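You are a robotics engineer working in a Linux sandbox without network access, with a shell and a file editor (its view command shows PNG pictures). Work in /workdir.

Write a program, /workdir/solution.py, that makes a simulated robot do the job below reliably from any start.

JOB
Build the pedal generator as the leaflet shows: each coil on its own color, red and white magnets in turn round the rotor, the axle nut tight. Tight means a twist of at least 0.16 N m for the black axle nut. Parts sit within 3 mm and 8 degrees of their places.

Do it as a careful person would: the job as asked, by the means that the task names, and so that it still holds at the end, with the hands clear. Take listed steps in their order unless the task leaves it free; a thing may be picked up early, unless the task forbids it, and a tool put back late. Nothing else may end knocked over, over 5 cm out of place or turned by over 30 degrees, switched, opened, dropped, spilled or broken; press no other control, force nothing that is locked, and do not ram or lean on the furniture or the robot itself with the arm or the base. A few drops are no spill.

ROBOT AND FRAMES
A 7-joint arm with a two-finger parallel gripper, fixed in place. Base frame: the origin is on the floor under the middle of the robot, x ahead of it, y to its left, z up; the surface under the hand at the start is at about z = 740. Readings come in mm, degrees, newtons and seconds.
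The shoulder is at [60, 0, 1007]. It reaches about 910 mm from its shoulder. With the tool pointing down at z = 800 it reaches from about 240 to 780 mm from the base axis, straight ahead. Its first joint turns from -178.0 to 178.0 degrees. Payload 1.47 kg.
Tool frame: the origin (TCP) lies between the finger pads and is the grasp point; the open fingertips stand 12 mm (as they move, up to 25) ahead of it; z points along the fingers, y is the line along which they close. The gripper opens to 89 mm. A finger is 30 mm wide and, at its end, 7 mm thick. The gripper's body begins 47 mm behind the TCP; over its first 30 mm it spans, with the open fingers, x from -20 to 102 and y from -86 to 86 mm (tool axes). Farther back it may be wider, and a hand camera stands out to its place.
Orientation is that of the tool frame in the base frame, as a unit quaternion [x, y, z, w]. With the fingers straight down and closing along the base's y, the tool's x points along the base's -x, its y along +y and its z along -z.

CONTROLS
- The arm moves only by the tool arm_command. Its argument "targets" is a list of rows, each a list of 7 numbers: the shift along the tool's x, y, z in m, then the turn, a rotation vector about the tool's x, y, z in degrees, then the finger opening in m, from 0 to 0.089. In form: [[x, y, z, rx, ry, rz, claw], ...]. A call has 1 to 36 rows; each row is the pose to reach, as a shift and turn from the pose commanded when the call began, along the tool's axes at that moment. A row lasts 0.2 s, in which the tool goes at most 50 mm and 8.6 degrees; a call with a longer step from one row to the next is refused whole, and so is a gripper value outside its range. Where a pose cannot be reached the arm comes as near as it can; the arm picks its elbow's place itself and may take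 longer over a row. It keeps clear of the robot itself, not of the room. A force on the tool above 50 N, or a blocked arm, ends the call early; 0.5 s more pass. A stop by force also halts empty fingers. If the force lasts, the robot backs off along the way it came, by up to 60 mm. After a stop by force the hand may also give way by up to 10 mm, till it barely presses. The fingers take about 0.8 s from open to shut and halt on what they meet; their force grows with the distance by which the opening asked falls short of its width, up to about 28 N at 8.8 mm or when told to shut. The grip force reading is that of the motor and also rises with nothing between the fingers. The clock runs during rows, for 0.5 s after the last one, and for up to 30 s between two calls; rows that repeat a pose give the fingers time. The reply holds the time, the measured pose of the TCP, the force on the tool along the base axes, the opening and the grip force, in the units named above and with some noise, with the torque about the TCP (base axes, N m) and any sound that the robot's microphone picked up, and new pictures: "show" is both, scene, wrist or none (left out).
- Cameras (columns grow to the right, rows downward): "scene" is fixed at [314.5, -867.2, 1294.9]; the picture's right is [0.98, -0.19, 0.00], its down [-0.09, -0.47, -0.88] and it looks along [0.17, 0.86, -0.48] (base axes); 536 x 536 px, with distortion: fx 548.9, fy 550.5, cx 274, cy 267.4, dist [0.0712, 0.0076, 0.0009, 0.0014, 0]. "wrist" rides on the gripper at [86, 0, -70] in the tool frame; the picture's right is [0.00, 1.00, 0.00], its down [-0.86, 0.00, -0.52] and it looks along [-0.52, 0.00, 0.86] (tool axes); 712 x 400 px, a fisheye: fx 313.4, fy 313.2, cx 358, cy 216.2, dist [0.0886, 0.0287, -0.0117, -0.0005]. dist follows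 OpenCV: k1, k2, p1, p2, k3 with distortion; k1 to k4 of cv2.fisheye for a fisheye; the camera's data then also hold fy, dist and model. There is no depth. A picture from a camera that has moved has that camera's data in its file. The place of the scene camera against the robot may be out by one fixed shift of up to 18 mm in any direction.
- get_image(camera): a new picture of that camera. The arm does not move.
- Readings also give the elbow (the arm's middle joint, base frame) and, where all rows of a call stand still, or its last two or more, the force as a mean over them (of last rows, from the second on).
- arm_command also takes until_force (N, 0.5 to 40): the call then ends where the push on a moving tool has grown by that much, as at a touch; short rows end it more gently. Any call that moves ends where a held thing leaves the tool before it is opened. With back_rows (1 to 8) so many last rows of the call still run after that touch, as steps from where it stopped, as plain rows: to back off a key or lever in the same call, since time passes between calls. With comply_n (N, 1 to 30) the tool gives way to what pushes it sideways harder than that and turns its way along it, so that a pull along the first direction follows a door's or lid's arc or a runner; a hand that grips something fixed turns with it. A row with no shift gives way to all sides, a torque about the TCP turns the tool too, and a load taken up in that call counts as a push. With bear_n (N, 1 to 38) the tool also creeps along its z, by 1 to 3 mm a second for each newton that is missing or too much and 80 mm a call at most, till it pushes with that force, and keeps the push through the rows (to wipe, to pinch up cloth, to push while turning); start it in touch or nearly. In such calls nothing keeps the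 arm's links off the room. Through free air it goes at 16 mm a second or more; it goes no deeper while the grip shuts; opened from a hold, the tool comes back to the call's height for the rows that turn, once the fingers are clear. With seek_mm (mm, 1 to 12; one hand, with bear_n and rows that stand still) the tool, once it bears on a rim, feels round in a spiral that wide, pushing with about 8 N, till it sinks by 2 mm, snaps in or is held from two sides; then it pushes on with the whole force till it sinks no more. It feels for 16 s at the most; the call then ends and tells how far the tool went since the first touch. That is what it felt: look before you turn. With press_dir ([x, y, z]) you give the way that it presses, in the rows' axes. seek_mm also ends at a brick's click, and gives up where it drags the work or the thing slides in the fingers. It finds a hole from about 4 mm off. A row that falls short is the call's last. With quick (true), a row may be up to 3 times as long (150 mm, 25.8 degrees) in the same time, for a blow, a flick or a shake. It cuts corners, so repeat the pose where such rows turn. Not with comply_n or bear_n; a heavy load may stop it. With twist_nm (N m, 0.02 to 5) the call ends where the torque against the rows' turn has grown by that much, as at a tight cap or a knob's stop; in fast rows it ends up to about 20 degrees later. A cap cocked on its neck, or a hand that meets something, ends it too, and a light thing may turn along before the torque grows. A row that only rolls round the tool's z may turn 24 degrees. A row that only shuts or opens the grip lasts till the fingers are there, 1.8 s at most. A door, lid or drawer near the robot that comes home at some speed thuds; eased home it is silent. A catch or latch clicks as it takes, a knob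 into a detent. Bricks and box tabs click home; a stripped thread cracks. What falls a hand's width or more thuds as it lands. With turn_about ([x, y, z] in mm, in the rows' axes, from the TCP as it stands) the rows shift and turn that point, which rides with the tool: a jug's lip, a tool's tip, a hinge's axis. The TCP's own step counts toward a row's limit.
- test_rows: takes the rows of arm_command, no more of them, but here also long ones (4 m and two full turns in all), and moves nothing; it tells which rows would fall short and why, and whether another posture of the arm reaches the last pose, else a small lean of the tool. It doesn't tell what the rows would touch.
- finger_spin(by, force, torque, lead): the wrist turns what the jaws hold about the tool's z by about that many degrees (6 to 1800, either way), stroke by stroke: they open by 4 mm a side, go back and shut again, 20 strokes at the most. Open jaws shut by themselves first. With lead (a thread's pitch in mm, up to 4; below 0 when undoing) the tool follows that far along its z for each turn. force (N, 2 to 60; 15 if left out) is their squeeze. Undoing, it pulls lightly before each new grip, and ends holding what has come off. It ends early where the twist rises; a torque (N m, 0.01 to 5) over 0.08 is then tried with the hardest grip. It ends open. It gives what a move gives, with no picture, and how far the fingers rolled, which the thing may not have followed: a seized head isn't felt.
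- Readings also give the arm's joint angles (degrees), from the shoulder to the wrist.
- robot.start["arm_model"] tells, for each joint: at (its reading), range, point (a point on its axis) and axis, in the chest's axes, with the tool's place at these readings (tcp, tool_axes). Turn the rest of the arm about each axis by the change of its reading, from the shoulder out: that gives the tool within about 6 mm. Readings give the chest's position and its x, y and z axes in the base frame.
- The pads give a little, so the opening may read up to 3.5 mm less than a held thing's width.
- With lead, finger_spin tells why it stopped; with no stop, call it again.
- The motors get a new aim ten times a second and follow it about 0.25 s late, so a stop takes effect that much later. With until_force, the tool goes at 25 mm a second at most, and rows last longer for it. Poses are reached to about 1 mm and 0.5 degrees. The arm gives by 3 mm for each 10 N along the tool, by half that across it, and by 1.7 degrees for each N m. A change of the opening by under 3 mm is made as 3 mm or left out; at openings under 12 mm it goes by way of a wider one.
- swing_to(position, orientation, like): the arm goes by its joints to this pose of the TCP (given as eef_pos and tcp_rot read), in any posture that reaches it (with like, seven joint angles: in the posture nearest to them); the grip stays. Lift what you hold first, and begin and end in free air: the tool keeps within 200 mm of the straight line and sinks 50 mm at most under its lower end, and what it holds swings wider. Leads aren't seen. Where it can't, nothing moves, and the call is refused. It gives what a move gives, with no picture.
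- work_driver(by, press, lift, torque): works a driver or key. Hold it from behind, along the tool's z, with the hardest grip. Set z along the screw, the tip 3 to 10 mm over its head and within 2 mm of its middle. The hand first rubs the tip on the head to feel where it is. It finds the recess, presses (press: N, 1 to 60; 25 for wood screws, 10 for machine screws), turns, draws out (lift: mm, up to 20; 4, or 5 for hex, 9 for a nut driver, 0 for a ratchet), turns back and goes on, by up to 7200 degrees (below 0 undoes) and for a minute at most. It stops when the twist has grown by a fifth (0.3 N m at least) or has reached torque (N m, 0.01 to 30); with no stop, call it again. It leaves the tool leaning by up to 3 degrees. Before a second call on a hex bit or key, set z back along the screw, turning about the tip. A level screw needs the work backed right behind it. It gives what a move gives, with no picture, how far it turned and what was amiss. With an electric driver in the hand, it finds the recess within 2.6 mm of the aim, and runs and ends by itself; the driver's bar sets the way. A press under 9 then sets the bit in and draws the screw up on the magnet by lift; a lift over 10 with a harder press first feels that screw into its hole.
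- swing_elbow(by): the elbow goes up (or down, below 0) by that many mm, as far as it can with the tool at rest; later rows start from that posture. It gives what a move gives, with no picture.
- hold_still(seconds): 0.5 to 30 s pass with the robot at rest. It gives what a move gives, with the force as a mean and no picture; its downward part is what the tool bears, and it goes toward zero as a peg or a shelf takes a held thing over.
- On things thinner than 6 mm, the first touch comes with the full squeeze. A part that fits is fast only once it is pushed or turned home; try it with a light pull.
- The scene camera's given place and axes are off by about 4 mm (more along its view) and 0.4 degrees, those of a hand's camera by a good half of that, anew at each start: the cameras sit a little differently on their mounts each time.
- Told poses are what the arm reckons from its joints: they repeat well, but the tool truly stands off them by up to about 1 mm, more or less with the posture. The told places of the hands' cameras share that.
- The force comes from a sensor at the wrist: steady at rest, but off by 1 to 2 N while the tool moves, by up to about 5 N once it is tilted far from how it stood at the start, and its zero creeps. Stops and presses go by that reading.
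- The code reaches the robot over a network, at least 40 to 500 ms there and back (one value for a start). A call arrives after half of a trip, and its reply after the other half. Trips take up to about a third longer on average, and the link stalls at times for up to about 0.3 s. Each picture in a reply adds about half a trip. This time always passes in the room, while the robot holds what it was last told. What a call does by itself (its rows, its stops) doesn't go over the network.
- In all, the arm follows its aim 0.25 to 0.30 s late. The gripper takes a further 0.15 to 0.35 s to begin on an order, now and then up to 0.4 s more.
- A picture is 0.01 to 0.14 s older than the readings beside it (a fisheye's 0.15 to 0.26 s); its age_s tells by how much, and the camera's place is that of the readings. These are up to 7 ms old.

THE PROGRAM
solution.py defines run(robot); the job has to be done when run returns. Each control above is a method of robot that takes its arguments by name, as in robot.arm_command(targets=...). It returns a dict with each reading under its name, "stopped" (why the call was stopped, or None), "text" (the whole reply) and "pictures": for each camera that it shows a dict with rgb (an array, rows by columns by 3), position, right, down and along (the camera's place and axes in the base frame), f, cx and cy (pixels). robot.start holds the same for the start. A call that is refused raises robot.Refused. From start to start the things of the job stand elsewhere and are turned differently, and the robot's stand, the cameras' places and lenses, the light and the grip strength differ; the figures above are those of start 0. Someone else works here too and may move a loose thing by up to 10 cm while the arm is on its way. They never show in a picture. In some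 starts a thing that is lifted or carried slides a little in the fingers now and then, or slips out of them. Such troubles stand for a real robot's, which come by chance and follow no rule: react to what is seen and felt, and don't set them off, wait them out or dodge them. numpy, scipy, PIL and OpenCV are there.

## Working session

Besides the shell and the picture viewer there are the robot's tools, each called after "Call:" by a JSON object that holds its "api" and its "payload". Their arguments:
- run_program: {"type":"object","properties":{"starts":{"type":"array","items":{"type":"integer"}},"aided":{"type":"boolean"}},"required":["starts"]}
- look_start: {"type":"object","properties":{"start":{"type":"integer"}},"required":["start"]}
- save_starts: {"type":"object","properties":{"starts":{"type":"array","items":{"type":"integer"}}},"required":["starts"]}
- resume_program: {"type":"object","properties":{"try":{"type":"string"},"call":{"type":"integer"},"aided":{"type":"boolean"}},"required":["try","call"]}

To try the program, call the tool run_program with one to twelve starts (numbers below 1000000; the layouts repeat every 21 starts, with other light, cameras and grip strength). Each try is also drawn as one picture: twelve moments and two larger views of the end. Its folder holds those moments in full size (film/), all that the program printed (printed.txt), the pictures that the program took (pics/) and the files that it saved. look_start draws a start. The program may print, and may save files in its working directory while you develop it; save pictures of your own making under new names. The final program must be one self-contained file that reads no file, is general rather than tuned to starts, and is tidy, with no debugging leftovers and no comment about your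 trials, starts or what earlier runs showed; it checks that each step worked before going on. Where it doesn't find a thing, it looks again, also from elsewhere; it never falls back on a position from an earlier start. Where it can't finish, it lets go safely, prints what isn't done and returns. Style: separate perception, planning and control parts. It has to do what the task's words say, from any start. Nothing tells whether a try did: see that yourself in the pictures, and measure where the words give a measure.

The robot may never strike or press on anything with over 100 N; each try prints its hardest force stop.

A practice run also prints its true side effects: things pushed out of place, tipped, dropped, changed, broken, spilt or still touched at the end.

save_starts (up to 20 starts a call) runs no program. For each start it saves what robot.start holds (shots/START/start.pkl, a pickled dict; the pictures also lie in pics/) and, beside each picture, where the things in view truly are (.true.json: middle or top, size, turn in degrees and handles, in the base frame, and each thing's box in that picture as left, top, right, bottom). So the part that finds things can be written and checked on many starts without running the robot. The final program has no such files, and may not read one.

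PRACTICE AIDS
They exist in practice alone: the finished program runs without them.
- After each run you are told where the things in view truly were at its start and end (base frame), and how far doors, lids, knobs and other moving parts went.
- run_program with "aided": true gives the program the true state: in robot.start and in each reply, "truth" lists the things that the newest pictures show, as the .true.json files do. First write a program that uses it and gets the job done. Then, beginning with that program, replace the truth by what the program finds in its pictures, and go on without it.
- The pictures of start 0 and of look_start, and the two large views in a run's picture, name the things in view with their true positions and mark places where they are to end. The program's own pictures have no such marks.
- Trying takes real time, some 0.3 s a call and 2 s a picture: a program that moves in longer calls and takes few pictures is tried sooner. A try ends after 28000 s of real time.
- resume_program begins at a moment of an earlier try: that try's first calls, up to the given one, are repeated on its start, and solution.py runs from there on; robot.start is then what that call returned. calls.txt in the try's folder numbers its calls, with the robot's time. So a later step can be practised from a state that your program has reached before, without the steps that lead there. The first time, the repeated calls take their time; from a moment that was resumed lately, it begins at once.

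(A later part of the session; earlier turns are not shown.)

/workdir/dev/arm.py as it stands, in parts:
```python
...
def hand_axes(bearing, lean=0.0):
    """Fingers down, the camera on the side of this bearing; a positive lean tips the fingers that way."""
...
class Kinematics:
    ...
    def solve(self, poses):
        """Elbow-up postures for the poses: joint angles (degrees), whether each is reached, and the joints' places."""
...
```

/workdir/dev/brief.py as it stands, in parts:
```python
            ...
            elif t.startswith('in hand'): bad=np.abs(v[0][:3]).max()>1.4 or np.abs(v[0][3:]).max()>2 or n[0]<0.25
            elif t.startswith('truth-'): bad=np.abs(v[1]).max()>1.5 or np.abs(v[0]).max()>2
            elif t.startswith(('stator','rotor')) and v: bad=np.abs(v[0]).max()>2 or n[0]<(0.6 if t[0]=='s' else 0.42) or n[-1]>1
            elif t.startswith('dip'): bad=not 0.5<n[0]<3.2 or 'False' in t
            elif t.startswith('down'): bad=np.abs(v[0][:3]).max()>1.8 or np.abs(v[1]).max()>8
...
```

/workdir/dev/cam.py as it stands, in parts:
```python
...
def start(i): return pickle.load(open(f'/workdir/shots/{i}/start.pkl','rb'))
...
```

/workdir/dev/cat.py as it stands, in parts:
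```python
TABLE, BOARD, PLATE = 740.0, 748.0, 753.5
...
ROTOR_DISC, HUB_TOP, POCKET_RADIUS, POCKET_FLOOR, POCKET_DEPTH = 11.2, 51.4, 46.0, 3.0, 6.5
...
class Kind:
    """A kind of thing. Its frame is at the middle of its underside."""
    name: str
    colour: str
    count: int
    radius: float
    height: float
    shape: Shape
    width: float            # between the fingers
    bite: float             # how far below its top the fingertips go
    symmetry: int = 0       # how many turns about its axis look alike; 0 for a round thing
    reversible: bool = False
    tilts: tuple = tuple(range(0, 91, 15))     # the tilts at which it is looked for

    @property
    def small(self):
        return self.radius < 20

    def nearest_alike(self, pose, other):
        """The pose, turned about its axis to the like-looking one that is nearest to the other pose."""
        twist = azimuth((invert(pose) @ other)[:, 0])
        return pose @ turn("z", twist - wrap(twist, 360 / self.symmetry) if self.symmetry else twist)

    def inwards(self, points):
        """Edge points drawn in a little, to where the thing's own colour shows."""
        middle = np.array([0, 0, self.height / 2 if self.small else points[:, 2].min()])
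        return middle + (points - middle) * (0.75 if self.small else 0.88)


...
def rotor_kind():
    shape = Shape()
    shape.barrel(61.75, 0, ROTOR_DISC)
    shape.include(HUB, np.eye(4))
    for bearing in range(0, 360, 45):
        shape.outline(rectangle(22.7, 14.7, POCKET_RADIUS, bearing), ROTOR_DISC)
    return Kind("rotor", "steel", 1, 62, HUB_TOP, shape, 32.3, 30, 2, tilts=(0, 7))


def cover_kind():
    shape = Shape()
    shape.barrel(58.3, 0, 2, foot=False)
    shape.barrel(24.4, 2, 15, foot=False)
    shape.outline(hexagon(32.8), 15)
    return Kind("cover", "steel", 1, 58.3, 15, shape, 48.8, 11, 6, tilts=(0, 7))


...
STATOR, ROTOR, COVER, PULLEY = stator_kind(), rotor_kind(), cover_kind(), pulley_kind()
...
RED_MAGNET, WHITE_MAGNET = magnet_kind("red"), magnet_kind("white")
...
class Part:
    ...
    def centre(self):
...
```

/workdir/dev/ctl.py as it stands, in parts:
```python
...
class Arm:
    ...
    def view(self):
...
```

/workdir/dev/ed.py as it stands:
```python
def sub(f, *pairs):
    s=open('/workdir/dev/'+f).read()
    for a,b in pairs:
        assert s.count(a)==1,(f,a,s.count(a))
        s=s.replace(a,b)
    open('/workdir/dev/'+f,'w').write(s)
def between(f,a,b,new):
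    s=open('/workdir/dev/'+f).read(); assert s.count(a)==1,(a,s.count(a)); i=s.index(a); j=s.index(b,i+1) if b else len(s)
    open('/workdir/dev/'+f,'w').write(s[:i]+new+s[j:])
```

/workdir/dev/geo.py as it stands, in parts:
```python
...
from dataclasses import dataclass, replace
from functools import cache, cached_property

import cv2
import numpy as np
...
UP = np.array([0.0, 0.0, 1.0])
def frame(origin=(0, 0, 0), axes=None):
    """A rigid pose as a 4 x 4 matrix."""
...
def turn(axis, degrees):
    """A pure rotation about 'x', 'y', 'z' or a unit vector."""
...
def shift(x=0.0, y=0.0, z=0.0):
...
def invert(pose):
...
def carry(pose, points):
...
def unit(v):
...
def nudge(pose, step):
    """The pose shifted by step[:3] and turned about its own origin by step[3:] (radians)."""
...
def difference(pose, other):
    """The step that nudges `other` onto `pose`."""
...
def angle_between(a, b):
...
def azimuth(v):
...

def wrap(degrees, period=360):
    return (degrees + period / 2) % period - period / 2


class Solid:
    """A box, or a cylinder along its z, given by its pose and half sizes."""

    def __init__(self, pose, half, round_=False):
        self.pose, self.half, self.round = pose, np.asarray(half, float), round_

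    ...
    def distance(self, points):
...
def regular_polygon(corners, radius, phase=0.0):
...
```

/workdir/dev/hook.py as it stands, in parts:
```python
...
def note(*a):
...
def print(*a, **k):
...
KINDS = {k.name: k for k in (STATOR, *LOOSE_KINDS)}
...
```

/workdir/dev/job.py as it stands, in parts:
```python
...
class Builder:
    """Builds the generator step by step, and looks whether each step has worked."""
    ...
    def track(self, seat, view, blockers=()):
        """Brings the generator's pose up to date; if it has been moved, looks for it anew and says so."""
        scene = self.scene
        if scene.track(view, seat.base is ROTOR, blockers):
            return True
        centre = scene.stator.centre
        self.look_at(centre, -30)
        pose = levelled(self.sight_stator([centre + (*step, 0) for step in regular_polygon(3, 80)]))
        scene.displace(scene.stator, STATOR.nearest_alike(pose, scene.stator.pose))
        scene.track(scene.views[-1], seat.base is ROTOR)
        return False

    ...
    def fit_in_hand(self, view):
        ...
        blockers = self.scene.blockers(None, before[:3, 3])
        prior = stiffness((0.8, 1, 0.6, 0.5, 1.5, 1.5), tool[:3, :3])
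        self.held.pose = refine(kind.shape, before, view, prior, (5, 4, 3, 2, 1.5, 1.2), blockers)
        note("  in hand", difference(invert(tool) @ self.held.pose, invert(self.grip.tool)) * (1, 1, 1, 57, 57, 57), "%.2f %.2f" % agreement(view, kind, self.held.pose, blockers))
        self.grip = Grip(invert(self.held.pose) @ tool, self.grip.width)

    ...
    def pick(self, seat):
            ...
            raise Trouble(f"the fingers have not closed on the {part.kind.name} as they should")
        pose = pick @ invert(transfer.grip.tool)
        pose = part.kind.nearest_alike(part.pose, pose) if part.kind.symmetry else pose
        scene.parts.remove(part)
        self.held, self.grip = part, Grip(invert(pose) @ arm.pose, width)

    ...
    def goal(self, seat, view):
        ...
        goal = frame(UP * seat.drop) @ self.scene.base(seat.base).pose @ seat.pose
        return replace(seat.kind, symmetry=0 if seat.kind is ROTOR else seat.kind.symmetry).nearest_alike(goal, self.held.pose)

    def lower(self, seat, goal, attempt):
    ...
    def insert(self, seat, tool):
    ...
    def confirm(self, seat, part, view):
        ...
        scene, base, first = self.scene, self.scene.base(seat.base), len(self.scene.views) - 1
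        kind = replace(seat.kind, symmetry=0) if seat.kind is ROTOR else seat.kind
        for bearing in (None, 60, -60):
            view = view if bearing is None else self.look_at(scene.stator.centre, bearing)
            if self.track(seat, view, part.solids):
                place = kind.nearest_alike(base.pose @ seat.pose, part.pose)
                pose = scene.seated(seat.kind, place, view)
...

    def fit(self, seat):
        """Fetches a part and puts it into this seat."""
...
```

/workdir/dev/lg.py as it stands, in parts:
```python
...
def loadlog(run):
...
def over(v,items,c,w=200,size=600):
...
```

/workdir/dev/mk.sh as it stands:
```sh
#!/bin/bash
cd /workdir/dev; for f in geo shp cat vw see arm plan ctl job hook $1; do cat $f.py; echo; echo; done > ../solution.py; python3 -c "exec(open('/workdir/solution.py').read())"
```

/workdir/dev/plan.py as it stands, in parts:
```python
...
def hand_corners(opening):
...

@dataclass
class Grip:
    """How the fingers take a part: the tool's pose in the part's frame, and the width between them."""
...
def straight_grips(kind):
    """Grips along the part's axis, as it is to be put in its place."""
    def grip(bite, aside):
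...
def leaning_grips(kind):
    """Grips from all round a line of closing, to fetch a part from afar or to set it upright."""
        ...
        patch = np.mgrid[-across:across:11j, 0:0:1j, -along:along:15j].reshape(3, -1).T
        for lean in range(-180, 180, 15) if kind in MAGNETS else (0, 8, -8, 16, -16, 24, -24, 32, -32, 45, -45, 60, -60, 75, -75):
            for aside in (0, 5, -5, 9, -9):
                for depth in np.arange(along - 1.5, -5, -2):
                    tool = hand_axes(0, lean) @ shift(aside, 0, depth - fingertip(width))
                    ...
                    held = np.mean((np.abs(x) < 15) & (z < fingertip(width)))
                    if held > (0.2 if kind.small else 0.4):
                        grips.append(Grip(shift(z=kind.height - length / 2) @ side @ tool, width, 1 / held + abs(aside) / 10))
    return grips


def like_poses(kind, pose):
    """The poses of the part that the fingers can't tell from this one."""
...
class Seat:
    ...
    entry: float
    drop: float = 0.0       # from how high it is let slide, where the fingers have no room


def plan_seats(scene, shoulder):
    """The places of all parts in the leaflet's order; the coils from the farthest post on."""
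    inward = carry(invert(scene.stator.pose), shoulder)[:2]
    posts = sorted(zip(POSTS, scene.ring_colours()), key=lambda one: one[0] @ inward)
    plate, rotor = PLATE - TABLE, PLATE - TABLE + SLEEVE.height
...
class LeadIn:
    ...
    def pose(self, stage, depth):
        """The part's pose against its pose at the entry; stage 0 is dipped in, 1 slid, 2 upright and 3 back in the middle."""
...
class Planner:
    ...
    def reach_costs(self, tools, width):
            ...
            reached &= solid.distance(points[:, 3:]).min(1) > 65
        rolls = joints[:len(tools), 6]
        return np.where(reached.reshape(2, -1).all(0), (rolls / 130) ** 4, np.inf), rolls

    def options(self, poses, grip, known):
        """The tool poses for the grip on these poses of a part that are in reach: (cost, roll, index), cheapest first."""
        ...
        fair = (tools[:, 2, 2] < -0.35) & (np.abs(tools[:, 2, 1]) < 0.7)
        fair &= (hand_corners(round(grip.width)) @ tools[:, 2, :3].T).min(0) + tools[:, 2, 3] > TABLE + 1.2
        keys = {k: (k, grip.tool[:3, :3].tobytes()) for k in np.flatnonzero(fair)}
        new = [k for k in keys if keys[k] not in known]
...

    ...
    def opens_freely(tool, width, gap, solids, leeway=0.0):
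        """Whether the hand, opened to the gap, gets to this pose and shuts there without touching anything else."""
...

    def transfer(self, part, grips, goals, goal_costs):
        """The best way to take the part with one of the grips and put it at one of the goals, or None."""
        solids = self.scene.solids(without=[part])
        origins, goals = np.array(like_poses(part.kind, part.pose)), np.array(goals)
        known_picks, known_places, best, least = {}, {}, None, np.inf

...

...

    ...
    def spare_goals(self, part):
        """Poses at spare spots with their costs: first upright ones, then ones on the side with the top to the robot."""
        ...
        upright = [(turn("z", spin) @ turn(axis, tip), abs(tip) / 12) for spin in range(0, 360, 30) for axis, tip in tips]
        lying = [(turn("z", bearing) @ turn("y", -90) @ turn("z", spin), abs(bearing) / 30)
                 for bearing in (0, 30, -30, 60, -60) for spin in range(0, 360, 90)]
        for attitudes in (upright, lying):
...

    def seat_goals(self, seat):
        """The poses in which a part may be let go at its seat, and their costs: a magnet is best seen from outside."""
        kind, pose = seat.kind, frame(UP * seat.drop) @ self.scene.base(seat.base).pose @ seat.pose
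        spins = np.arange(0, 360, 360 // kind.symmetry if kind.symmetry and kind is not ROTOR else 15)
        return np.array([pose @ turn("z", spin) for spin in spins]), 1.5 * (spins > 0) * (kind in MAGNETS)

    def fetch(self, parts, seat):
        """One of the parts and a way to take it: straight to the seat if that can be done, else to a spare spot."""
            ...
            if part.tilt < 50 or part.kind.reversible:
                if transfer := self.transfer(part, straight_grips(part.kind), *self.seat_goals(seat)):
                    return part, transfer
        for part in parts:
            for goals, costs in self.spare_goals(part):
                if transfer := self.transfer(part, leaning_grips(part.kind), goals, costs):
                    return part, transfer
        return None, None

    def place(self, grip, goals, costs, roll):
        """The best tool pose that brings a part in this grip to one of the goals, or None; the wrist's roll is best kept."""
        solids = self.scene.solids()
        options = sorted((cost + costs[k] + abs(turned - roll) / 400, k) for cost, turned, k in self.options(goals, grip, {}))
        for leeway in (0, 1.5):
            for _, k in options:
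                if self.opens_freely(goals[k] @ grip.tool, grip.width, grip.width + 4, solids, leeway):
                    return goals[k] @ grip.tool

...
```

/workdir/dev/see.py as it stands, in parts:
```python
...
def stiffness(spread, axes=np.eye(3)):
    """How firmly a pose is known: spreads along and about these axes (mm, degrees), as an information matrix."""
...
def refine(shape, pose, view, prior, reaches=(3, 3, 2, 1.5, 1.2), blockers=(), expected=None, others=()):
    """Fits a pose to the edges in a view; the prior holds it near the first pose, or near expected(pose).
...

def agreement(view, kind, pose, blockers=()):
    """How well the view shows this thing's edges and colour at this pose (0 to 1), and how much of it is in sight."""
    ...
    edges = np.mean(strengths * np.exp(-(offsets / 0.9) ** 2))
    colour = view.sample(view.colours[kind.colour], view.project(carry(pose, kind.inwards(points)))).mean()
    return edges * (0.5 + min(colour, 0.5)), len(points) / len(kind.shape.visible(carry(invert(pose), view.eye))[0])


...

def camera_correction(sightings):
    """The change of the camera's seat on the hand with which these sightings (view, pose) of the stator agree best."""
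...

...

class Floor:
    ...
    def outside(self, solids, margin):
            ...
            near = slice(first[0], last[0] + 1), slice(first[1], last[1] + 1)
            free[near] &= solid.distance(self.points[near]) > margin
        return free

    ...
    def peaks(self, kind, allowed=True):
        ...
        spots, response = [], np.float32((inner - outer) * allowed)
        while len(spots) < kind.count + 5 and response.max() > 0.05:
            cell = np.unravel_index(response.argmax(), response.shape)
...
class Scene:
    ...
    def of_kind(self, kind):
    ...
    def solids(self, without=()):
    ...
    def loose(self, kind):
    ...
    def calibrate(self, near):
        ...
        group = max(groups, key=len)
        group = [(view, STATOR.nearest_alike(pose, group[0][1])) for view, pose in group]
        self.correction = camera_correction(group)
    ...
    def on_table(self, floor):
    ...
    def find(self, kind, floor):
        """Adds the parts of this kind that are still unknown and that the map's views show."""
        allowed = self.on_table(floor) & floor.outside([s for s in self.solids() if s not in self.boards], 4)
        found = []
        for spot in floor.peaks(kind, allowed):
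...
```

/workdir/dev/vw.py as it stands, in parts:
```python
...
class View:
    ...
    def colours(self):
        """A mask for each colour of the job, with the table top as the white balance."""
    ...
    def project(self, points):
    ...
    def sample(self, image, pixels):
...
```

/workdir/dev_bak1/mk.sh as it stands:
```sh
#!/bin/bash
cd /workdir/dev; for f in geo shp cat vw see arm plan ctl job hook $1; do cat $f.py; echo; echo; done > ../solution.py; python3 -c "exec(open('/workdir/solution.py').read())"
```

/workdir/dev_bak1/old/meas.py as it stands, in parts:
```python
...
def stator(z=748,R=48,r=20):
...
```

View /tmp/a.png

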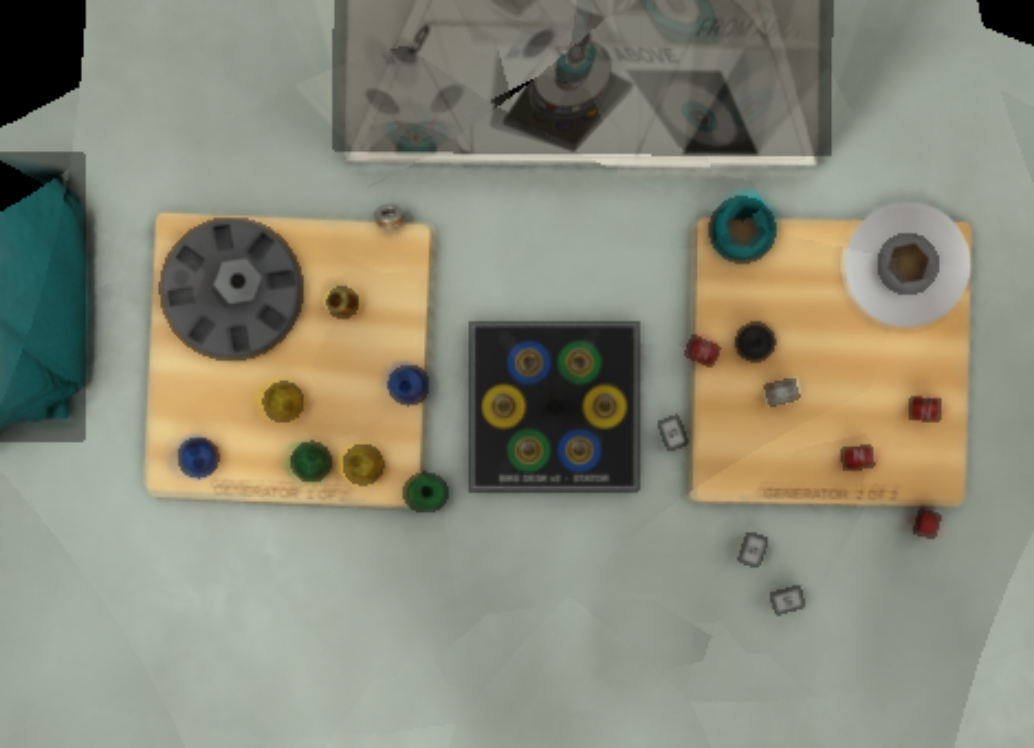

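```bash
cd /workdir/dev; cat > /tmp/e.py <<'E'
import sys; sys.path.insert(0,'/workdir/dev')
from ed import *
sub('see.py', ('''            free[near] &= solid.distance(self.points[near]) > margin
''', '''            free[near] &= solid.distance(np.minimum(self.points[near], (np.inf, np.inf, solid.pose[2, 3]))) > margin
'''), ('kind.count + 5 and', 'kind.count + 8 and'),
('''        allowed = self.on_table(floor) & floor.outside([s for s in self.solids() if s not in self.boards], 4)
''', '''        known = [solid for part in (self.stator, *self.parts) for solid in part.solids]
        allowed = self.on_table(floor) & floor.outside(known, 4) & floor.outside(self.fixtures, 14)
'''))
sub('cat.py', ('''    tilts: tuple = tuple(range(0, 91, 15))     # the tilts at which it is looked for
''', '''    tilts: tuple = tuple(range(0, 91, 15))     # the tilts at which it is looked for
    skirt: float = 0.0      # the height of a wide foot below where it is gripped
'''), ('30, 2, tilts=(0, 7))', '30, 2, tilts=(0, 7), skirt=ROTOR_DISC)'), ('11, 6, tilts=(0, 7))', '11, 6, tilts=(0, 7), skirt=2)'))
sub('plan.py', ('''                    if held > (0.2 if kind.small else 0.4):
                        grips.append(Grip(shift(z=kind.height - length / 2) @ side @ tool, width, 1 / held + abs(aside) / 10))
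''', '''                    tool = shift(z=kind.height - length / 2) @ side @ tool
                    free = not kind.skirt or carry(tool, hand_corners(round(width)))[:, 2].min() > kind.skirt + 1.5
                    if free and held > (0.2 if kind.small else 0.4):
                        grips.append(Grip(tool, width, 1 / held + abs(aside) / 10))
'''), ('def options(self, poses, grip, known):', 'def options(self, poses, grip, known, leeway=0.0):'), ('> TABLE + 1.2\n', '> TABLE + 1.2 - leeway\n'),
('''        options = sorted((cost + costs[k] + abs(turned - roll) / 400, k) for cost, turned, k in self.options(goals, grip, {}))
        for leeway in (0, 1.5):
            for _, k in options:
''', '''        for leeway in (0, 1.5):
            options = self.options(goals, grip, known, leeway)
            for _, k in sorted((cost + costs[k] + abs(turned - roll) / 400, k) for cost, turned, k in options):
'''), ('''        solids = self.scene.solids()
        for leeway''', '''        solids, known = self.scene.solids(), {}
        for leeway'''))
E
python3 /tmp/e.py; cat > t5.py <<'E'
from lg import *
def load(s):
    st=pickle.load(open(f'/workdir/shots/{s%21}/start.pkl','rb')); b=Builder(type('R',(),dict(start=st)))
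    d=pickle.load(open(f'scene{s}.pkl','rb')); sc=b.scene; sc.stator=Part(STATOR,d['stator']); sc.parts=[Part(KINDS[n],p) for n,p in d['parts']]
    sc.boards,sc.fixtures=[[Solid(*x) for x in l] for l in d['solids']]; sc.table_edge=d['edge']; sc.ring_colours=lambda:['yellow','green','blue']*2
    for p in sc.parts:
        if p.tilt>135: p.pose=p.pose@shift(z=p.kind.height)@turn('x',180)
    return b
rng=np.random.default_rng(0)
def noisy(g): return Grip(g.tool@nudge(np.eye(4),rng.normal(size=6)*(.6,.5,.6,.003,.012,.005)),g.width)
if __name__=='__main__':
  for s in map(int,sys.argv[1:]):
    b=load(s); sc=b.scene; pl=b.planner; out=[]; t0=time.time()
    for seat in plan_seats(sc,b.shoulder):
        txt=''; done=False
        for k in range(4):
            t1=time.time(); part,tr=pl.fetch(sorted(sc.loose(seat.kind),key=lambda p:-p.since),seat)
            if tr is None:
                txt+=' FAIL'+''.join('(t%.0f r%.0f)'%(p.tilt,np.hypot(*(p.centre[:2]-[60,0]))) for p in sc.loose(seat.kind)); break
            sc.parts.remove(part); g=noisy(tr.grip); j0=b.arm.kinematics.solve([tr.pick])[0][0,6]
            tool=pl.place(g,*pl.seat_goals(seat),j0) if tr.grip.straight else None; direct=tool is not None; t=part.tilt
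            if not direct:
                part.pose=frame(UP*100)@part.pose
                tool=next((x for x in (pl.place(g,*G,j0) for G in pl.spare_goals(part)) if x is not None),None)
                if tool is None: txt+=' NOPLACE'; break
            j=b.arm.kinematics.solve([tool])[0][0,6]
            if (not direct and seat.kind is not COVER) or tr.grip.cost>1.9 or max(abs(j),abs(j0))>155 or time.time()-t1>5: txt+=' %s(t%.0f c%.1f J%.0f,%.0f l%.0f,%.0f %.0fs)'%('d' if direct else 'S' if tr.grip.straight else 'R',t,tr.grip.cost,j0,j,angle_between(tr.pick[:3,2],-UP),angle_between(tool[:3,2],-UP),time.time()-t1)
            if direct: done=True; break
            part.pose=tool@invert(g.tool); part.since=k+1
            if part.tilt<20: part.pose=shift(*part.centre[:2],740)@turn('z',azimuth(part.pose[:,0]))
            sc.parts.append(part)
        if not done:
            txt+=' !!'
            if tr is None and sc.loose(seat.kind): sc.parts.remove(sc.loose(seat.kind)[0])
        base=sc.base(seat.base); sc.parts.append(Part(seat.kind,base.pose@seat.pose,base=base))
        if txt: out.append(seat.kind.name[:7]+txt)
    print(s,'%.0fs'%(time.time()-t0),'; '.join(out),flush=True)
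E
export OMP_NUM_THREADS=1 OPENBLAS_NUM_THREADS=1; (python3 t5.py 7 12 22 23 24 25 26 27 29 30 > /tmp/o1 2>&1 &  python3 t5.py 31 32 35 36 37 38 39 40 41 42 > /tmp/o2 2>&1; wait); cat /tmp/o1 /tmp/o2
```

```text
7 5s yellow  R(t0 c1.2 J3,-0 l8,8 0s) d(t0 c1.5 J-30,165 l0,1 0s); sleeve R(t90 c1.7 J-43,-147 l30,46 1s); cover R(t5 c2.8 J-28,0 l27,32 0s)
12 9s green c d(t0 c1.5 J10,171 l0,1 1s); sleeve R(t90 c2.2 J101,50 l45,31 1s); rotor R(t0 c1.1 J-21,-0 l8,7 0s); red mag R(t0 c1.5 J-6,-2 l15,16 2s); red mag FAIL(t90 r756) !!; white m R(t90 c2.3 J61,-64 l39,14 1s) R(t90 c2.9 J180,154 l15,60 0s); cover R(t0 c2.8 J-4,-0 l32,31 0s); pulley R(t0 c1.5 J-1,2 l16,15 0s)
22 5s blue co R(t25 c1.7 J39,-1 l6,23 1s); rotor R(t0 c1.1 J16,1 l8,8 0s); cover R(t0 c2.8 J12,1 l32,31 0s); pulley R(t17 c2.4 J-10,-132 l15,33 1s)
23 3s green c R(t22 c3.0 J10,130 l10,32 1s); rotor R(t0 c1.1 J-31,-40 l8,7 0s); cover R(t0 c2.8 J-7,0 l24,25 0s)
24 3s rotor R(t0 c1.1 J30,42 l8,9 0s); white m R(t90 c4.7 J-154,-61 l60,15 0s); cover R(t0 c2.1 J5,0 l8,8 0s)
25 3s rotor R(t0 c1.1 J20,-0 l8,7 0s); red mag R(t0 c1.5 J-9,0 l15,15 0s); white m R(t90 c2.4 J-88,-155 l15,61 0s); cover R(t0 c2.8 J11,0 l32,31 0s)
26 3s yellow  R(t0 c1.2 J4,0 l8,8 0s); red mag d(t0 c2.0 J-29,-24 l0,1 0s); cover R(t6 c2.8 J1,-0 l30,31 0s); bearing R(t36 c1.7 J-126,-45 l28,10 1s)
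27 5s sleeve R(t90 c1.7 J-166,-147 l30,45 1s); white m R(t0 c2.1 J46,61 l15,14 0s); cover R(t0 c2.8 J-3,1 l32,33 0s); pulley R(t0 c1.4 J-4,-0 l8,8 0s); bearing d(t0 c2.0 J-71,-49 l0,0 1s)
29 4s sleeve R(t90 c2.2 J128,53 l45,30 0s); red mag R(t90 c1.8 J122,-90 l0,1 1s) R(t90 c2.8 J-180,-1 l30,45 0s); cover R(t0 c2.6 J6,1 l16,17 0s)
30 4s blue co d(t19 c1.0 J-156,10 l19,1 1s); rotor R(t0 c1.1 J-28,-42 l8,9 0s); red mag R(t90 c3.0 J-15,-90 l0,0 1s) R(t90 c2.9 J-180,-154 l15,60 0s); cover R(t0 c2.1 J4,1 l8,9 0s)
31 3s rotor R(t6 c1.1 J-5,1 l11,17 0s); cover R(t0 c2.1 J2,1 l8,8 0s)
32 4s rotor R(t6 c1.1 J-30,7 l20,23 0s); red mag R(t38 c2.9 J42,148 l7,46 1s); cover R(t0 c2.8 J-8,-1 l24,25 0s); pulley R(t0 c1.4 J7,-0 l8,8 0s)
35 4s sleeve R(t90 c2.2 J-127,-52 l45,31 1s); cover R(t6 c2.1 J13,1 l6,7 0s)
36 5s sleeve R(t90 c1.7 J-42,-147 l30,45 0s); red mag R(t90 c4.0 J119,51 l45,31 0s); white m R(t91 c2.9 J158,155 l16,61 0s); cover R(t0 c2.6 J-5,1 l16,17 0s); nut R(t38 c1.7 J107,60 l22,15 1s)
37 4s yellow  R(t19 c2.4 J-43,-1 l17,25 2s); cover R(t8 c2.6 J5,3 l13,15 0s)
38 3s cover FAIL(t6 r825) !!; pulley R(t17 c1.5 J45,2 l1,16 0s)
39 2s red mag R(t90 c2.8 J66,148 l30,46 0s); bearing FAIL !!
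40 3s yellow  d(t23 c0.5 J148,-166 l23,1 1s); rotor R(t7 c1.1 J-1,1 l10,16 0s); red mag d(t0 c0.0 J-55,166 l0,0 0s); bearing R(t32 c1.7 J73,46 l24,9 0s)
41 4s red mag R(t0 c1.5 J-20,-1 l15,15 0s); cover R(t0 c2.8 J-11,1 l24,25 0s); pulley R(t0 c1.5 J-2,-1 l16,16 0s)
42 3s red mag d(t3 c0.0 J-167,84 l3,1 0s); cover R(t0 c2.1 J2,-1 l8,8 0s); nut d(t29 c2.0 J125,58 l29,0 0s)
```

```bash
cd /workdir/dev; cat > /tmp/a.py <<'E'
import sys; sys.path.insert(0,'/workdir/dev')
from t5 import *
for s,kind in ((38,COVER),(12,RED_MAGNET)):
    b=load(s); sc=b.scene; pl=b.planner; part=max(sc.of_kind(kind),key=lambda p:np.hypot(*(p.centre[:2]-[60,0])))
    print(part.centre,part.tilt,part.pose[:3,:3], 'out',unit((part.centre-b.shoulder)*[1,1,0]), [(p.kind.name,p.centre-part.centre) for p in sc.parts if p is not part and np.linalg.norm(p.centre-part.centre)<110])
    print([x.distance(part.centre) for x in sc.boards+sc.fixtures])
    for lean in (0,8,16,24,32,45): print(lean, b.arm.kinematics.solve([frame(part.centre+UP*z)@turn('z',azimuth(part.centre-b.shoulder))@hand_axes(0,lean) for z in (20,130)])[1],end='; ')
    origins=np.array(like_poses(kind,part.pose)); solids=sc.solids(without=[part]); known={}; R={}
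    for g in leaning_grips(kind):
        o=pl.options(origins,g,known); key=(g.width,round(angle_between(g.tool[:3,2],-UP)))
        r=R.setdefault(key,[0,0,0]); r[0]+=1; r[1]+=bool(o); r[2]+=any(pl.opens_freely(origins[j]@g.tool,g.width,g.width+7,solids) for _,_,j in o)
    print({k:v for k,v in R.items() if v[1] or kind is COVER})
E
python3 /tmp/a.py
```

```text
[ 730.61 -480.8   751.95] 6.472749465935264 [[ 0.4  -0.91  0.1 ]
 [ 0.92  0.39 -0.05]
 [ 0.01  0.11  0.99]] out [ 0.81 -0.58 -0.  ] []
[np.float64(5.351702010353593), np.float64(489.8771316638641), np.float64(777.6555993207495), np.float64(164.57417027332707)]
0 [False False]; 8 [False False]; 16 [False False]; 24 [False False]; 32 [ True  True]; 45 [ True  True]; {(48.8, 0): [15, 0, 0], (48.8, 8): [14, 0, 0], (48.8, 16): [6, 0, 0], (48.8, 24): [2, 0, 0], (48.8, 32): [2, 0, 0]}
[ 105.65 -754.36  746.8 ] 89.99999581269601 [[-0.38 -0.    0.92]
 [ 0.92  0.    0.38]
 [-0.    1.    0.  ]] out [ 0.06 -1.   -0.  ] [('red magnet', array([-19.39,  73.78,   9.7 ]))]
[np.float64(16.43658356175186), np.float64(517.7291149185369), np.float64(825.3041877035283), np.float64(261.8557003716666)]
0 [False False]; 8 [ True False]; 16 [ True  True]; 24 [ True  True]; 32 [ True  True]; 45 [ True  True]; {(22, 45): [60, 4, 0], (17, 90): [678, 52, 0]}
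```

```bash
cd /workdir/dev; cat > /tmp/e.py <<'E'
import sys; sys.path.insert(0,'/workdir/dev')
from ed import *
sub('plan.py', ('''            for aside in (0, 5, -5, 9, -9):
''', '''            for aside in (0, 5, -5, 9, -9, 13, -13):
'''), ('(0, 8, -8, 16, -16, 24, -24, 32, -32, 45, -45, 60, -60, 75, -75)', '(0, 8, -8, 16, -16, 24, -24, 32, -32, 40, -40, 50, -50, 60, -60, 75, -75)'),
('''turn("z", spin), abs(bearing) / 30)
                 for bearing in (0, 30, -30, 60, -60)''', '''turn("z", spin), abs(abs(bearing) - 60) / 40)
                 for bearing in range(-90, 91, 30)'''),
('''        rolls = joints[:len(tools), 6]
''', '''        reached &= np.abs(joints[:, 6]) < np.degrees(self.kinematics.limits[6, 1]) - 6
        rolls = joints[:len(tools), 6]
'''),
('''@dataclass
class Transfer:''', '''def rocked_poses(part):
    """The part tipped a little to each side, as the fingers will tip it if they take it askew."""
    rocks = [frame(part.centre + 2 * UP) @ turn((*axis, 0), 15) @ frame(-part.centre) for axis in regular_polygon(8, 1)]
    return [pose for rock in rocks for pose in like_poses(part.kind, rock @ part.pose)]


@dataclass
class Transfer:'''),
('''    def transfer(self, part, grips, goals, goal_costs):
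        """The best way to take the part with one of the grips and put it at one of the goals, or None."""
        solids = self.scene.solids(without=[part])
        origins, goals = np.array(like_poses(part.kind, part.pose)), np.array(goals)
''', '''    def transfer(self, part, origins, grips, goals, goal_costs):
        """The best way to take the part at one of the origins with one of the grips and put it at one of the goals, or None."""
        solids, origins = self.scene.solids(without=[part]), np.array(origins)
'''),
('''                if transfer := self.transfer(part, straight_grips(part.kind), *self.seat_goals(seat)):
                    return part, transfer
        for part in parts:
            for goals, costs in self.spare_goals(part):
                if transfer := self.transfer(part, leaning_grips(part.kind), goals, costs):
                    return part, transfer
''', '''                if transfer := self.transfer(part, like_poses(part.kind, part.pose), straight_grips(part.kind), *self.seat_goals(seat)):
                    return part, transfer
        for askew, part in product((False, True), parts):
            origins = rocked_poses(part) if askew else like_poses(part.kind, part.pose)
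            for goals, costs in self.spare_goals(part):
                if transfer := self.transfer(part, origins, leaning_grips(part.kind), goals, costs):
                    return part, transfer
'''))
sub('geo.py', ('from functools import cache, cached_property\n', 'from functools import cache, cached_property\nfrom itertools import product\n'))
E
python3 /tmp/e.py; python3 -c "
import pickle; print(pickle.load(open('/workdir/shots/0/start.pkl','rb'))['arm_model']['range'])"
export OMP_NUM_THREADS=1 OPENBLAS_NUM_THREADS=1; (python3 t5.py 7 12 22 23 24 25 26 27 29 30 > /tmp/o1 2>&1 &  python3 t5.py 31 32 35 36 37 38 39 40 41 42 > /tmp/o2 2>&1; wait); cat /tmp/o1 /tmp/o2 | sed -E 's/(rotor|cover|pulley) R\(t[0-9]+ c[0-9.]+ J[-0-9,]+ l([0-9]|[12][0-9]|3[0-3]),[0-9]+ [01]s\);?//g'
```

```text
[[-175.0, 175.0], [-116.0, 118.0], [-175.0, 175.0], [-3.0, 181.0], [-175.0, 175.0], [-95.0, 178.0], [-175.0, 175.0]]
7 4s yellow  R(t0 c1.2 J3,-0 l8,8 0s) d(t0 c1.5 J-30,165 l0,1 0s); sleeve R(t90 c1.7 J-43,-147 l30,46 1s); 
12 7s sleeve R(t90 c2.1 J91,44 l40,36 0s);  red mag R(t90 c3.3 J101,147 l45,46 2s) R(t90 c2.9 J-84,-154 l15,61 0s); red mag R(t0 c1.5 J-6,1 l15,15 0s); white m R(t90 c1.7 J130,-29 l24,1 1s) R(t90 c2.9 J-84,-154 l15,59 0s);  
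22 4s blue co R(t25 c1.7 J39,-2 l6,23 0s);   
23 5s green c R(t22 c2.0 J36,141 l19,39 2s);  
24 4s  white m R(t90 c4.2 J-154,-62 l60,14 0s); 
25 5s  red mag R(t0 c1.5 J-9,1 l15,15 0s); white m R(t90 c2.4 J-88,-154 l15,59 1s); 
26 5s yellow  R(t0 c1.2 J4,0 l8,7 0s); red mag d(t0 c2.0 J-29,-24 l0,1 0s);  bearing R(t36 c1.7 J-126,-49 l28,7 1s)
27 4s sleeve R(t90 c2.1 J-9,-15 l40,35 0s); red mag S(t0 c0.0 J-69,-59 l0,1 0s); white m R(t0 c2.1 J46,61 l15,15 0s);   bearing d(t0 c2.0 J-71,-49 l0,0 0s)
29 4s sleeve R(t90 c2.1 J100,44 l40,36 0s); red mag R(t90 c1.7 J32,120 l0,1 1s) R(t90 c2.8 J53,-0 l30,45 0s); 
30 5s blue co d(t19 c1.0 J-156,9 l19,1 1s);  red mag R(t90 c3.0 J-15,-30 l0,1 2s) R(t90 c2.9 J-84,-154 l15,61 0s); 
31 4s  
32 5s  red mag R(t38 c2.9 J42,148 l7,46 1s);  
35 4s sleeve R(t90 c2.1 J-123,-45 l40,36 1s); 
36 5s sleeve R(t90 c1.7 J-42,-147 l30,45 1s); red mag R(t90 c4.0 J119,51 l45,31 0s); white m R(t91 c1.2 J-6,-62 l1,1 0s) R(t90 c2.9 J84,155 l15,60 0s);  nut R(t38 c1.7 J107,59 l22,16 1s)
37 4s yellow  R(t19 c2.4 J-43,-1 l17,23 2s); 
38 3s cover R(t6 c2.8 J8,-1 l34,40 0s); 
39 2s red mag R(t90 c2.8 J66,148 l30,46 0s); bearing FAIL !!
40 3s  bearing R(t32 c1.7 J73,42 l24,8 0s)
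41 2s red mag R(t0 c1.5 J-20,-0 l15,16 0s);  
42 3s red mag d(t3 c0.0 J-167,85 l3,2 0s);  nut d(t29 c2.0 J125,59 l29,1 0s)
```

```bash
cd /workdir/dev; cat > /tmp/e.py <<'E'
import sys; sys.path.insert(0,'/workdir/dev')
from ed import *
sub('geo.py', ('''def wrap(degrees, period=360):
    return (degrees + period / 2) % period - period / 2
''', '''def wrap(degrees, period=360):
    return (degrees + period / 2) % period - period / 2


def spun_towards(pose, other, symmetry=0):
    """The pose, turned about its z as near to the other as steps of 1/symmetry of a turn allow (0: any turn)."""
    twist = azimuth((invert(pose) @ other)[:, 0])
    return pose @ turn("z", twist - wrap(twist, 360 / symmetry) if symmetry else twist)
'''))
between('cat.py', '    def nearest_alike(self, pose, other):', '    def inwards(', '')
sub('see.py', ('STATOR.nearest_alike(pose, group[0][1])', 'spun_towards(pose, group[0][1], STATOR.symmetry)'),
('''def camera_correction(sightings):''', '''def held_pose(kind, expected, view, blockers):
    """The pose of a part in the fingers: about as it was taken, unless the view shows that it has slid down."""
    closing = view.told_tool[:3, 1]
    down = unit(closing * closing[2] - UP)
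    axes, reaches = np.c_[np.cross(closing, down), closing, down], (5, 4, 3, 2, 1.5, 1.2)
    firm = refine(kind.shape, expected, view, stiffness((0.8, 1, 0.6, 0.5, 1.5, 1.5), axes), reaches, blockers)
    loose = stiffness((0.8, 1, 5, 0.5, 6, 1.5), axes)
    slid = [refine(kind.shape, frame(way * down) @ expected, view, loose, reaches, blockers) for way in (0, 2.5, 5, 7.5)]
    fits = [(agreement(view, kind, pose, blockers)[0], pose) for pose in slid]
    score, pose = max(fits, key=lambda fit: fit[0])
    gain, slide = score - agreement(view, kind, firm, blockers)[0], difference(pose, expected)[:3] @ down
    note("    slide %.1f tilt %.1f gain %.2f" % (slide, np.degrees(difference(pose, expected)[3:] @ closing), gain))
    return pose if gain > 0.08 or (gain > -0.02 and slide > 2.5) else firm


def camera_correction(sightings):'''))
sub('job.py', ('STATOR.nearest_alike(pose, scene.stator.pose)', 'spun_towards(pose, scene.stator.pose, STATOR.symmetry)'),
('''        prior = stiffness((0.8, 1, 0.6, 0.5, 1.5, 1.5), tool[:3, :3])
        self.held.pose = refine(kind.shape, before, view, prior, (5, 4, 3, 2, 1.5, 1.2), blockers)
''', '''        self.held.pose = held_pose(kind, before, view, blockers)
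'''),
('''        pose = pick @ invert(transfer.grip.tool)
        pose = part.kind.nearest_alike(part.pose, pose) if part.kind.symmetry else pose
''', '''        pose = spun_towards(pick @ invert(transfer.grip.tool), part.pose)
'''),
('''        return replace(seat.kind, symmetry=0 if seat.kind is ROTOR else seat.kind.symmetry).nearest_alike(goal, self.held.pose)
''', '''        return spun_towards(goal, self.held.pose, seat.symmetry)
'''),
('''        kind = replace(seat.kind, symmetry=0) if seat.kind is ROTOR else seat.kind
''', ''), ('kind.nearest_alike(base.pose @ seat.pose, part.pose)', 'spun_towards(base.pose @ seat.pose, part.pose, seat.symmetry)'))
sub('plan.py', ('''where the fingers have no room
''', '''where the fingers have no room

    @property
    def symmetry(self):
        """In how many turns the part fits; 0 if in any."""
        return self.kind.symmetry if self.base is ROTOR else 0
'''), ('360 // kind.symmetry if kind.symmetry and kind is not ROTOR else 15', '360 // seat.symmetry if seat.symmetry else 15'))
s=open('/workdir/dev/brief.py').read().replace("            elif t.startswith('dip')", "            elif t.startswith('slide'): bad=n[0]>2.2 or n[2]>0.06\n            elif t.startswith('dip')").replace("bad=np.abs(v[1]).max()>1.5 or np.abs(v[0]).max()>2","bad=(np.abs(v[1]).max()>1.5 or np.abs(v[0]).max()>2) and np.abs(v[1]).max()<15")
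open('/workdir/dev/brief.py','w').write(s)
E
python3 /tmp/e.py; grep -n nearest_alike *.py | grep -v "^[rtvbe][0-9]"; cat > /tmp/a.py <<'E'
import sys,os; sys.path.insert(0,'/workdir/dev')
from lg import *
os.environ['V']='1'
b,L=loadlog('022'); sc=b.scene; t0=time.time()
for k,name,before,after,true in L['hands']:
    v=sc.views[k]; print(name,end=' '); p=held_pose(KINDS[name],before,v,())
print(time.time()-t0)
E
python3 /tmp/a.py
```

```text
green coil 0 0     slide 0.6 tilt 1.0 gain 0.02
blue coil 0 0     slide 0.6 tilt 0.3 gain 0.02
yellow coil 0 0     slide 0.1 tilt 2.0 gain 0.01
yellow coil 0 0     slide 0.2 tilt 1.2 gain 0.01
blue coil 0 0     slide -0.4 tilt -0.2 gain -0.07
green coil 0 0     slide 1.1 tilt 1.1 gain 0.04
green coil 0 0     slide 0.4 tilt 0.4 gain 0.01
sleeve 0 0     slide 1.0 tilt 2.0 gain 0.01
rotor 0 0     slide -0.6 tilt 0.1 gain 0.00
rotor 0 0     slide -0.7 tilt 0.2 gain -0.00
red magnet 0 0     slide -0.4 tilt 1.5 gain 0.01
white magnet 0 0     slide -1.3 tilt -0.9 gain 0.00
red magnet 0 0     slide -0.2 tilt 1.6 gain 0.01
white magnet 0 0     slide -2.1 tilt -3.0 gain 0.01
red magnet 0 0     slide -0.4 tilt 1.7 gain 0.02
white magnet 0 0     slide -0.4 tilt -0.4 gain 0.00
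red magnet 0 0     slide 0.4 tilt 1.3 gain 0.01
white magnet 0 0     slide -1.1 tilt 1.1 gain -0.03
white magnet 0 0     slide -0.9 tilt 1.6 gain 0.00
white magnet 0 0     slide 3.1 tilt 0.7 gain 0.01
cover 0 0     slide -2.1 tilt 0.3 gain 0.09
3.9601590633392334
```

```bash
cd /workdir/dev; cat > /tmp/a.py <<'E'
import sys,os; sys.path.insert(0,'/workdir/dev')
from lg import *
b,L=loadlog('022'); sc=b.scene; ims=[]
for k,name,before,after,true in L['hands']:
    v=sc.views[k]; K=KINDS[name]; p=held_pose(K,before,v,()); R=v.told_tool[:3,:3]
    if 'white' in name:
        print(name,(true[0]-Part(K,before).centre)@R,(true[0]-Part(K,after).centre)@R,(true[0]-Part(K,p).centre)@R)
        ims.append(np.vstack([over(v,[(K,x)],v.project(Part(K,p).centre),110,230) for x in (before,after,p)]))
cv2.imwrite('/tmp/a.png',np.hstack(ims)[...,::-1])
E
python3 /tmp/a.py; grep truth ../runs/022*/notes.txt | sed -E 's/.*truth-fit//' | tr '\n' ' ' | sed -E 's/ +/ /g' | cut -c1-1500
```

```text
white magnet [-0.36  1.24 -0.1 ] [0.44 0.61 0.23] [0.44 0.61 0.23]
white magnet [-0.61 -0.64  0.19] [ 0.47 -0.89  0.58] [ 0.47 -0.89  0.59]
white magnet [-45.64   0.25  68.09] [-45.25  -0.5   68.19] [-45.24  -0.5   68.18]
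white magnet [-0.61  0.6  -0.05] [ 0.32 -0.07  0.26] [ 0.31 -0.07  0.25]
white magnet [-0.25 -0.4   0.33] [ 0.67 -0.98  0.86] [ 0.66 -0.99  0.83]
white magnet [-0.26  0.08 -0.1 ] [ 0.43 -0.27  0.03] [-0.17 -0.37 -3.23]
 [ 1.03 -0.21 -0.33] green coil 0 1 [ 1. -0.78 0.26] blue coil 0 0 [ 1.37 -0.27 0.13] yellow coil 0 1 [ 0.38 -0.15 0.41] yellow coil 0 0 [ 0.35 -0.34 -0.02] blue coil 0 1 [ 0.63 0.68 -0.22] green coil 1 0 [ 0.48 0.03 -0.03] green coil 0 0 [ 0.8 -0.53 0.74] brass axle sleeve 0 0 [-1.03 -0.06 1.31] magnet rotor 0 0 [ 0.47 -0.16 0.26] magnet rotor 0 0 [ 0.13 -0.01 -0.03] north magnet 0 1 [0.44 0.61 0.23] south magnet 0 0 [ 0.46 -0.5 0.23] north magnet 0 0 [ 0.47 -0.89 0.58] south magnet 0 1 [ 0.3 0.49 -0.01] north magnet 0 1 [-45.25 -0.5 68.19] magnet rotor 0 0 [0.03 0.17 0.18] north magnet 0 0 [ 0.32 -0.07 0.26] south magnet 90 90 [ 0.67 -0.98 0.86] south magnet 89 89 [ 0.43 -0.27 0.03] south magnet 0 0 [ -59.99 -259.71 72.9 ] north magnet 0 0 
```

View /tmp/a.png

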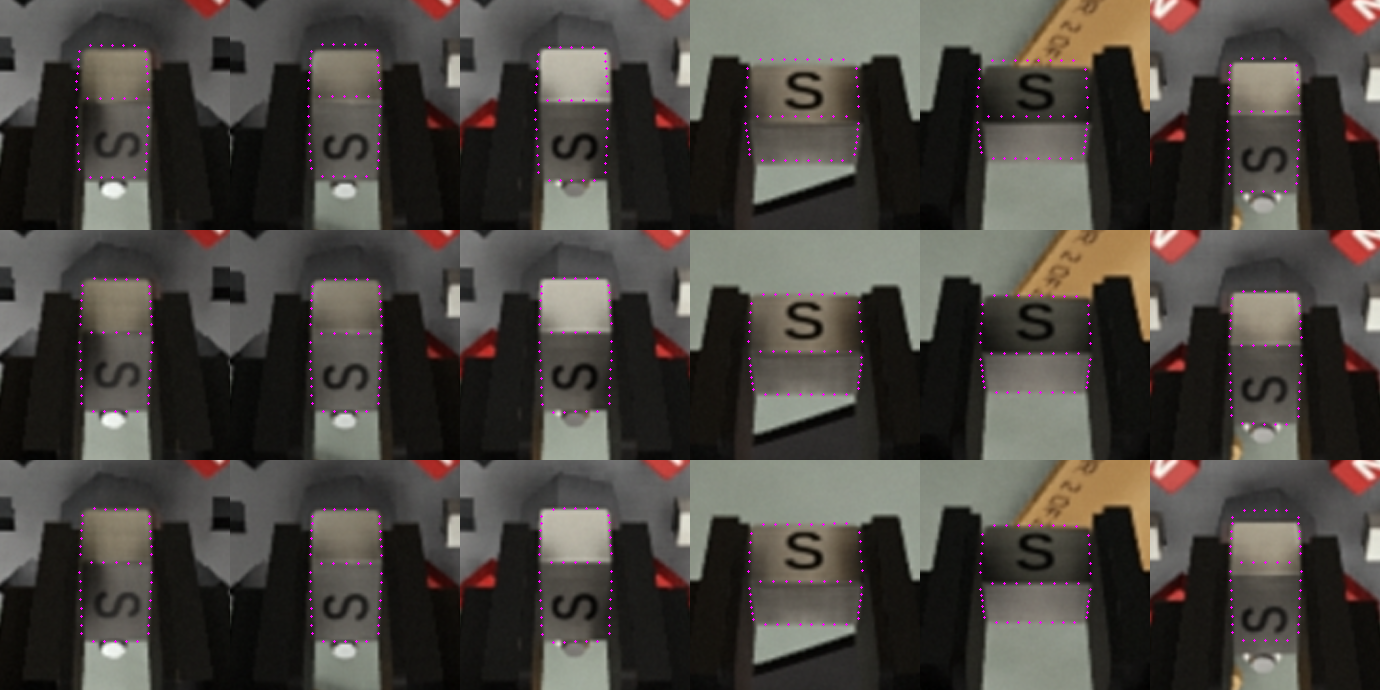

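```bash
cd /workdir/dev; cat > /tmp/e.py <<'E'
import sys; sys.path.insert(0,'/workdir/dev')
from ed import *
sub('see.py', ('''    colour = view.sample(view.colours[kind.colour], view.project(carry(pose, kind.inwards(points)))).mean()
''', '''    colour = view.sample(view.colours[kind.colour], view.project(carry(pose, kind.inwards(points)))).mean() if coloured else 1
'''), ('def agreement(view, kind, pose, blockers=()):', 'def agreement(view, kind, pose, blockers=(), coloured=True):'),
('fits = [(agreement(view, kind, pose, blockers)[0], pose) for pose in slid]', 'fits = [(agreement(view, kind, pose, blockers, False)[0], pose) for pose in slid]'),
('score - agreement(view, kind, firm, blockers)[0]', 'score - agreement(view, kind, firm, blockers, False)[0]'))
E
python3 /tmp/e.py; cat > /tmp/a.py <<'E'
import sys,os; sys.path.insert(0,'/workdir/dev')
from lg import *
b,L=loadlog('022'); sc=b.scene
for k,name,before,after,true in L['hands']:
    v=sc.views[k]; K=KINDS[name]; R=v.told_tool[:3,:3]; out=[]
    for s in (0,2,4,6,9):
        p=held_pose(K,frame(UP*s)@before,v,()); out.append(((Part(K,p).centre-Part(K,after).centre)@R)[[0,2]].round(1))
    print(name[:9],*out)
E
python3 /tmp/a.py
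```

```text
green coi [-0.  0.] [-0.3  0.3] [-0.3  0.3] [-0.3  0.3] [-0.3  0.3]
blue coil [-0.  0.] [-0.3  0.4] [-0.3  0.3] [-0.3  0.3] [-0.3  0.3]
yellow co [-0.  0.] [-0.  0.] [-0.  0.] [-0.  0.] [ 0. -0.]
yellow co [0. 0.] [-0.1  0.1] [-0.1  0.1] [-0.1  0.2] [-0.1  0.1]
blue coil [-0.  0.] [-0. -0.] [ 0.4 -0.2] [ 0.  -0.1] [ 0.4 -0.3]
green coi [ 0.1 -0. ] [-0.6  0.7] [-0.7  0.8] [-0.4  0.6] [-0.4  0.5]
green coi [ 0. -0.] [-0.2  0.2] [-0.2  0.2] [-0.2  0.2] [-0.2  0.2]
sleeve [ 0. -0.] [-0.3  1. ] [-0.3  0.9] [-0.3  0.9] [-0.2  0.9]
rotor [-0.  0.] [ 0.1 -0.2] [ 0. -0.] [ 0.  -0.1] [ 0.1 -0.1]
rotor [ 0. -0.] [ 0.1 -0.2] [ 0.  -0.1] [ 0.  -0.1] [ 0.  -0.1]
red magne [ 0. -0.] [ 0.7 -1.7] [ 0.2 -0.2] [ 0.2 -0.2] [ 0.2 -0.3]
white mag [0. 0.] [ 1.  -1.5] [ 0.7 -0.9] [ 0.7 -1. ] [ 0.7 -1. ]
red magne [ 0. -0.] [ 0.8 -1.7] [ 0.1 -0.1] [ 0.1 -0.1] [ 0.1 -0.2]
white mag [-0. -0.] [ 1.  -1.6] [ 2.  -3.2] [ 0.8 -1.4] [ 0.9 -1.4]
red magne [-0.  0.] [ 0.9 -1.7] [ 0.2 -0.2] [ 0.2 -0.2] [ 0.3 -0.3]
white mag [-0.  0.] [ 1.  -1.5] [ 0.3 -0.4] [ 0.2 -0.4] [ 0.4 -0.6]
red magne [0. 0.] [ 0.8 -1.8] [-0.1  0.4] [-0.1  0.4] [ 0.6 -1.4]
white mag [0. 0.] [ 0.8 -1. ] [ 0.4 -0.5] [ 0.4 -0.5] [ 0.4 -0.5]
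white mag [0. 0.] [ 0.8 -1.2] [ 0.5 -0.5] [ 0.5 -0.5] [ 0.5 -0.5]
white mag [-0. -0.] [ 1.  -1.7] [ 0.2 -0.2] [ 0.2 -0.2] [ 0.2 -0.3]
cover [ 0.5 -0.7] [ 0.5 -0.7] [ 0.9 -1.1] [ 0.5 -0.7] [ 0.5 -0.7]
```

```bash
cd /workdir/dev; ./mk.sh r1
```

```text
(no output)
```

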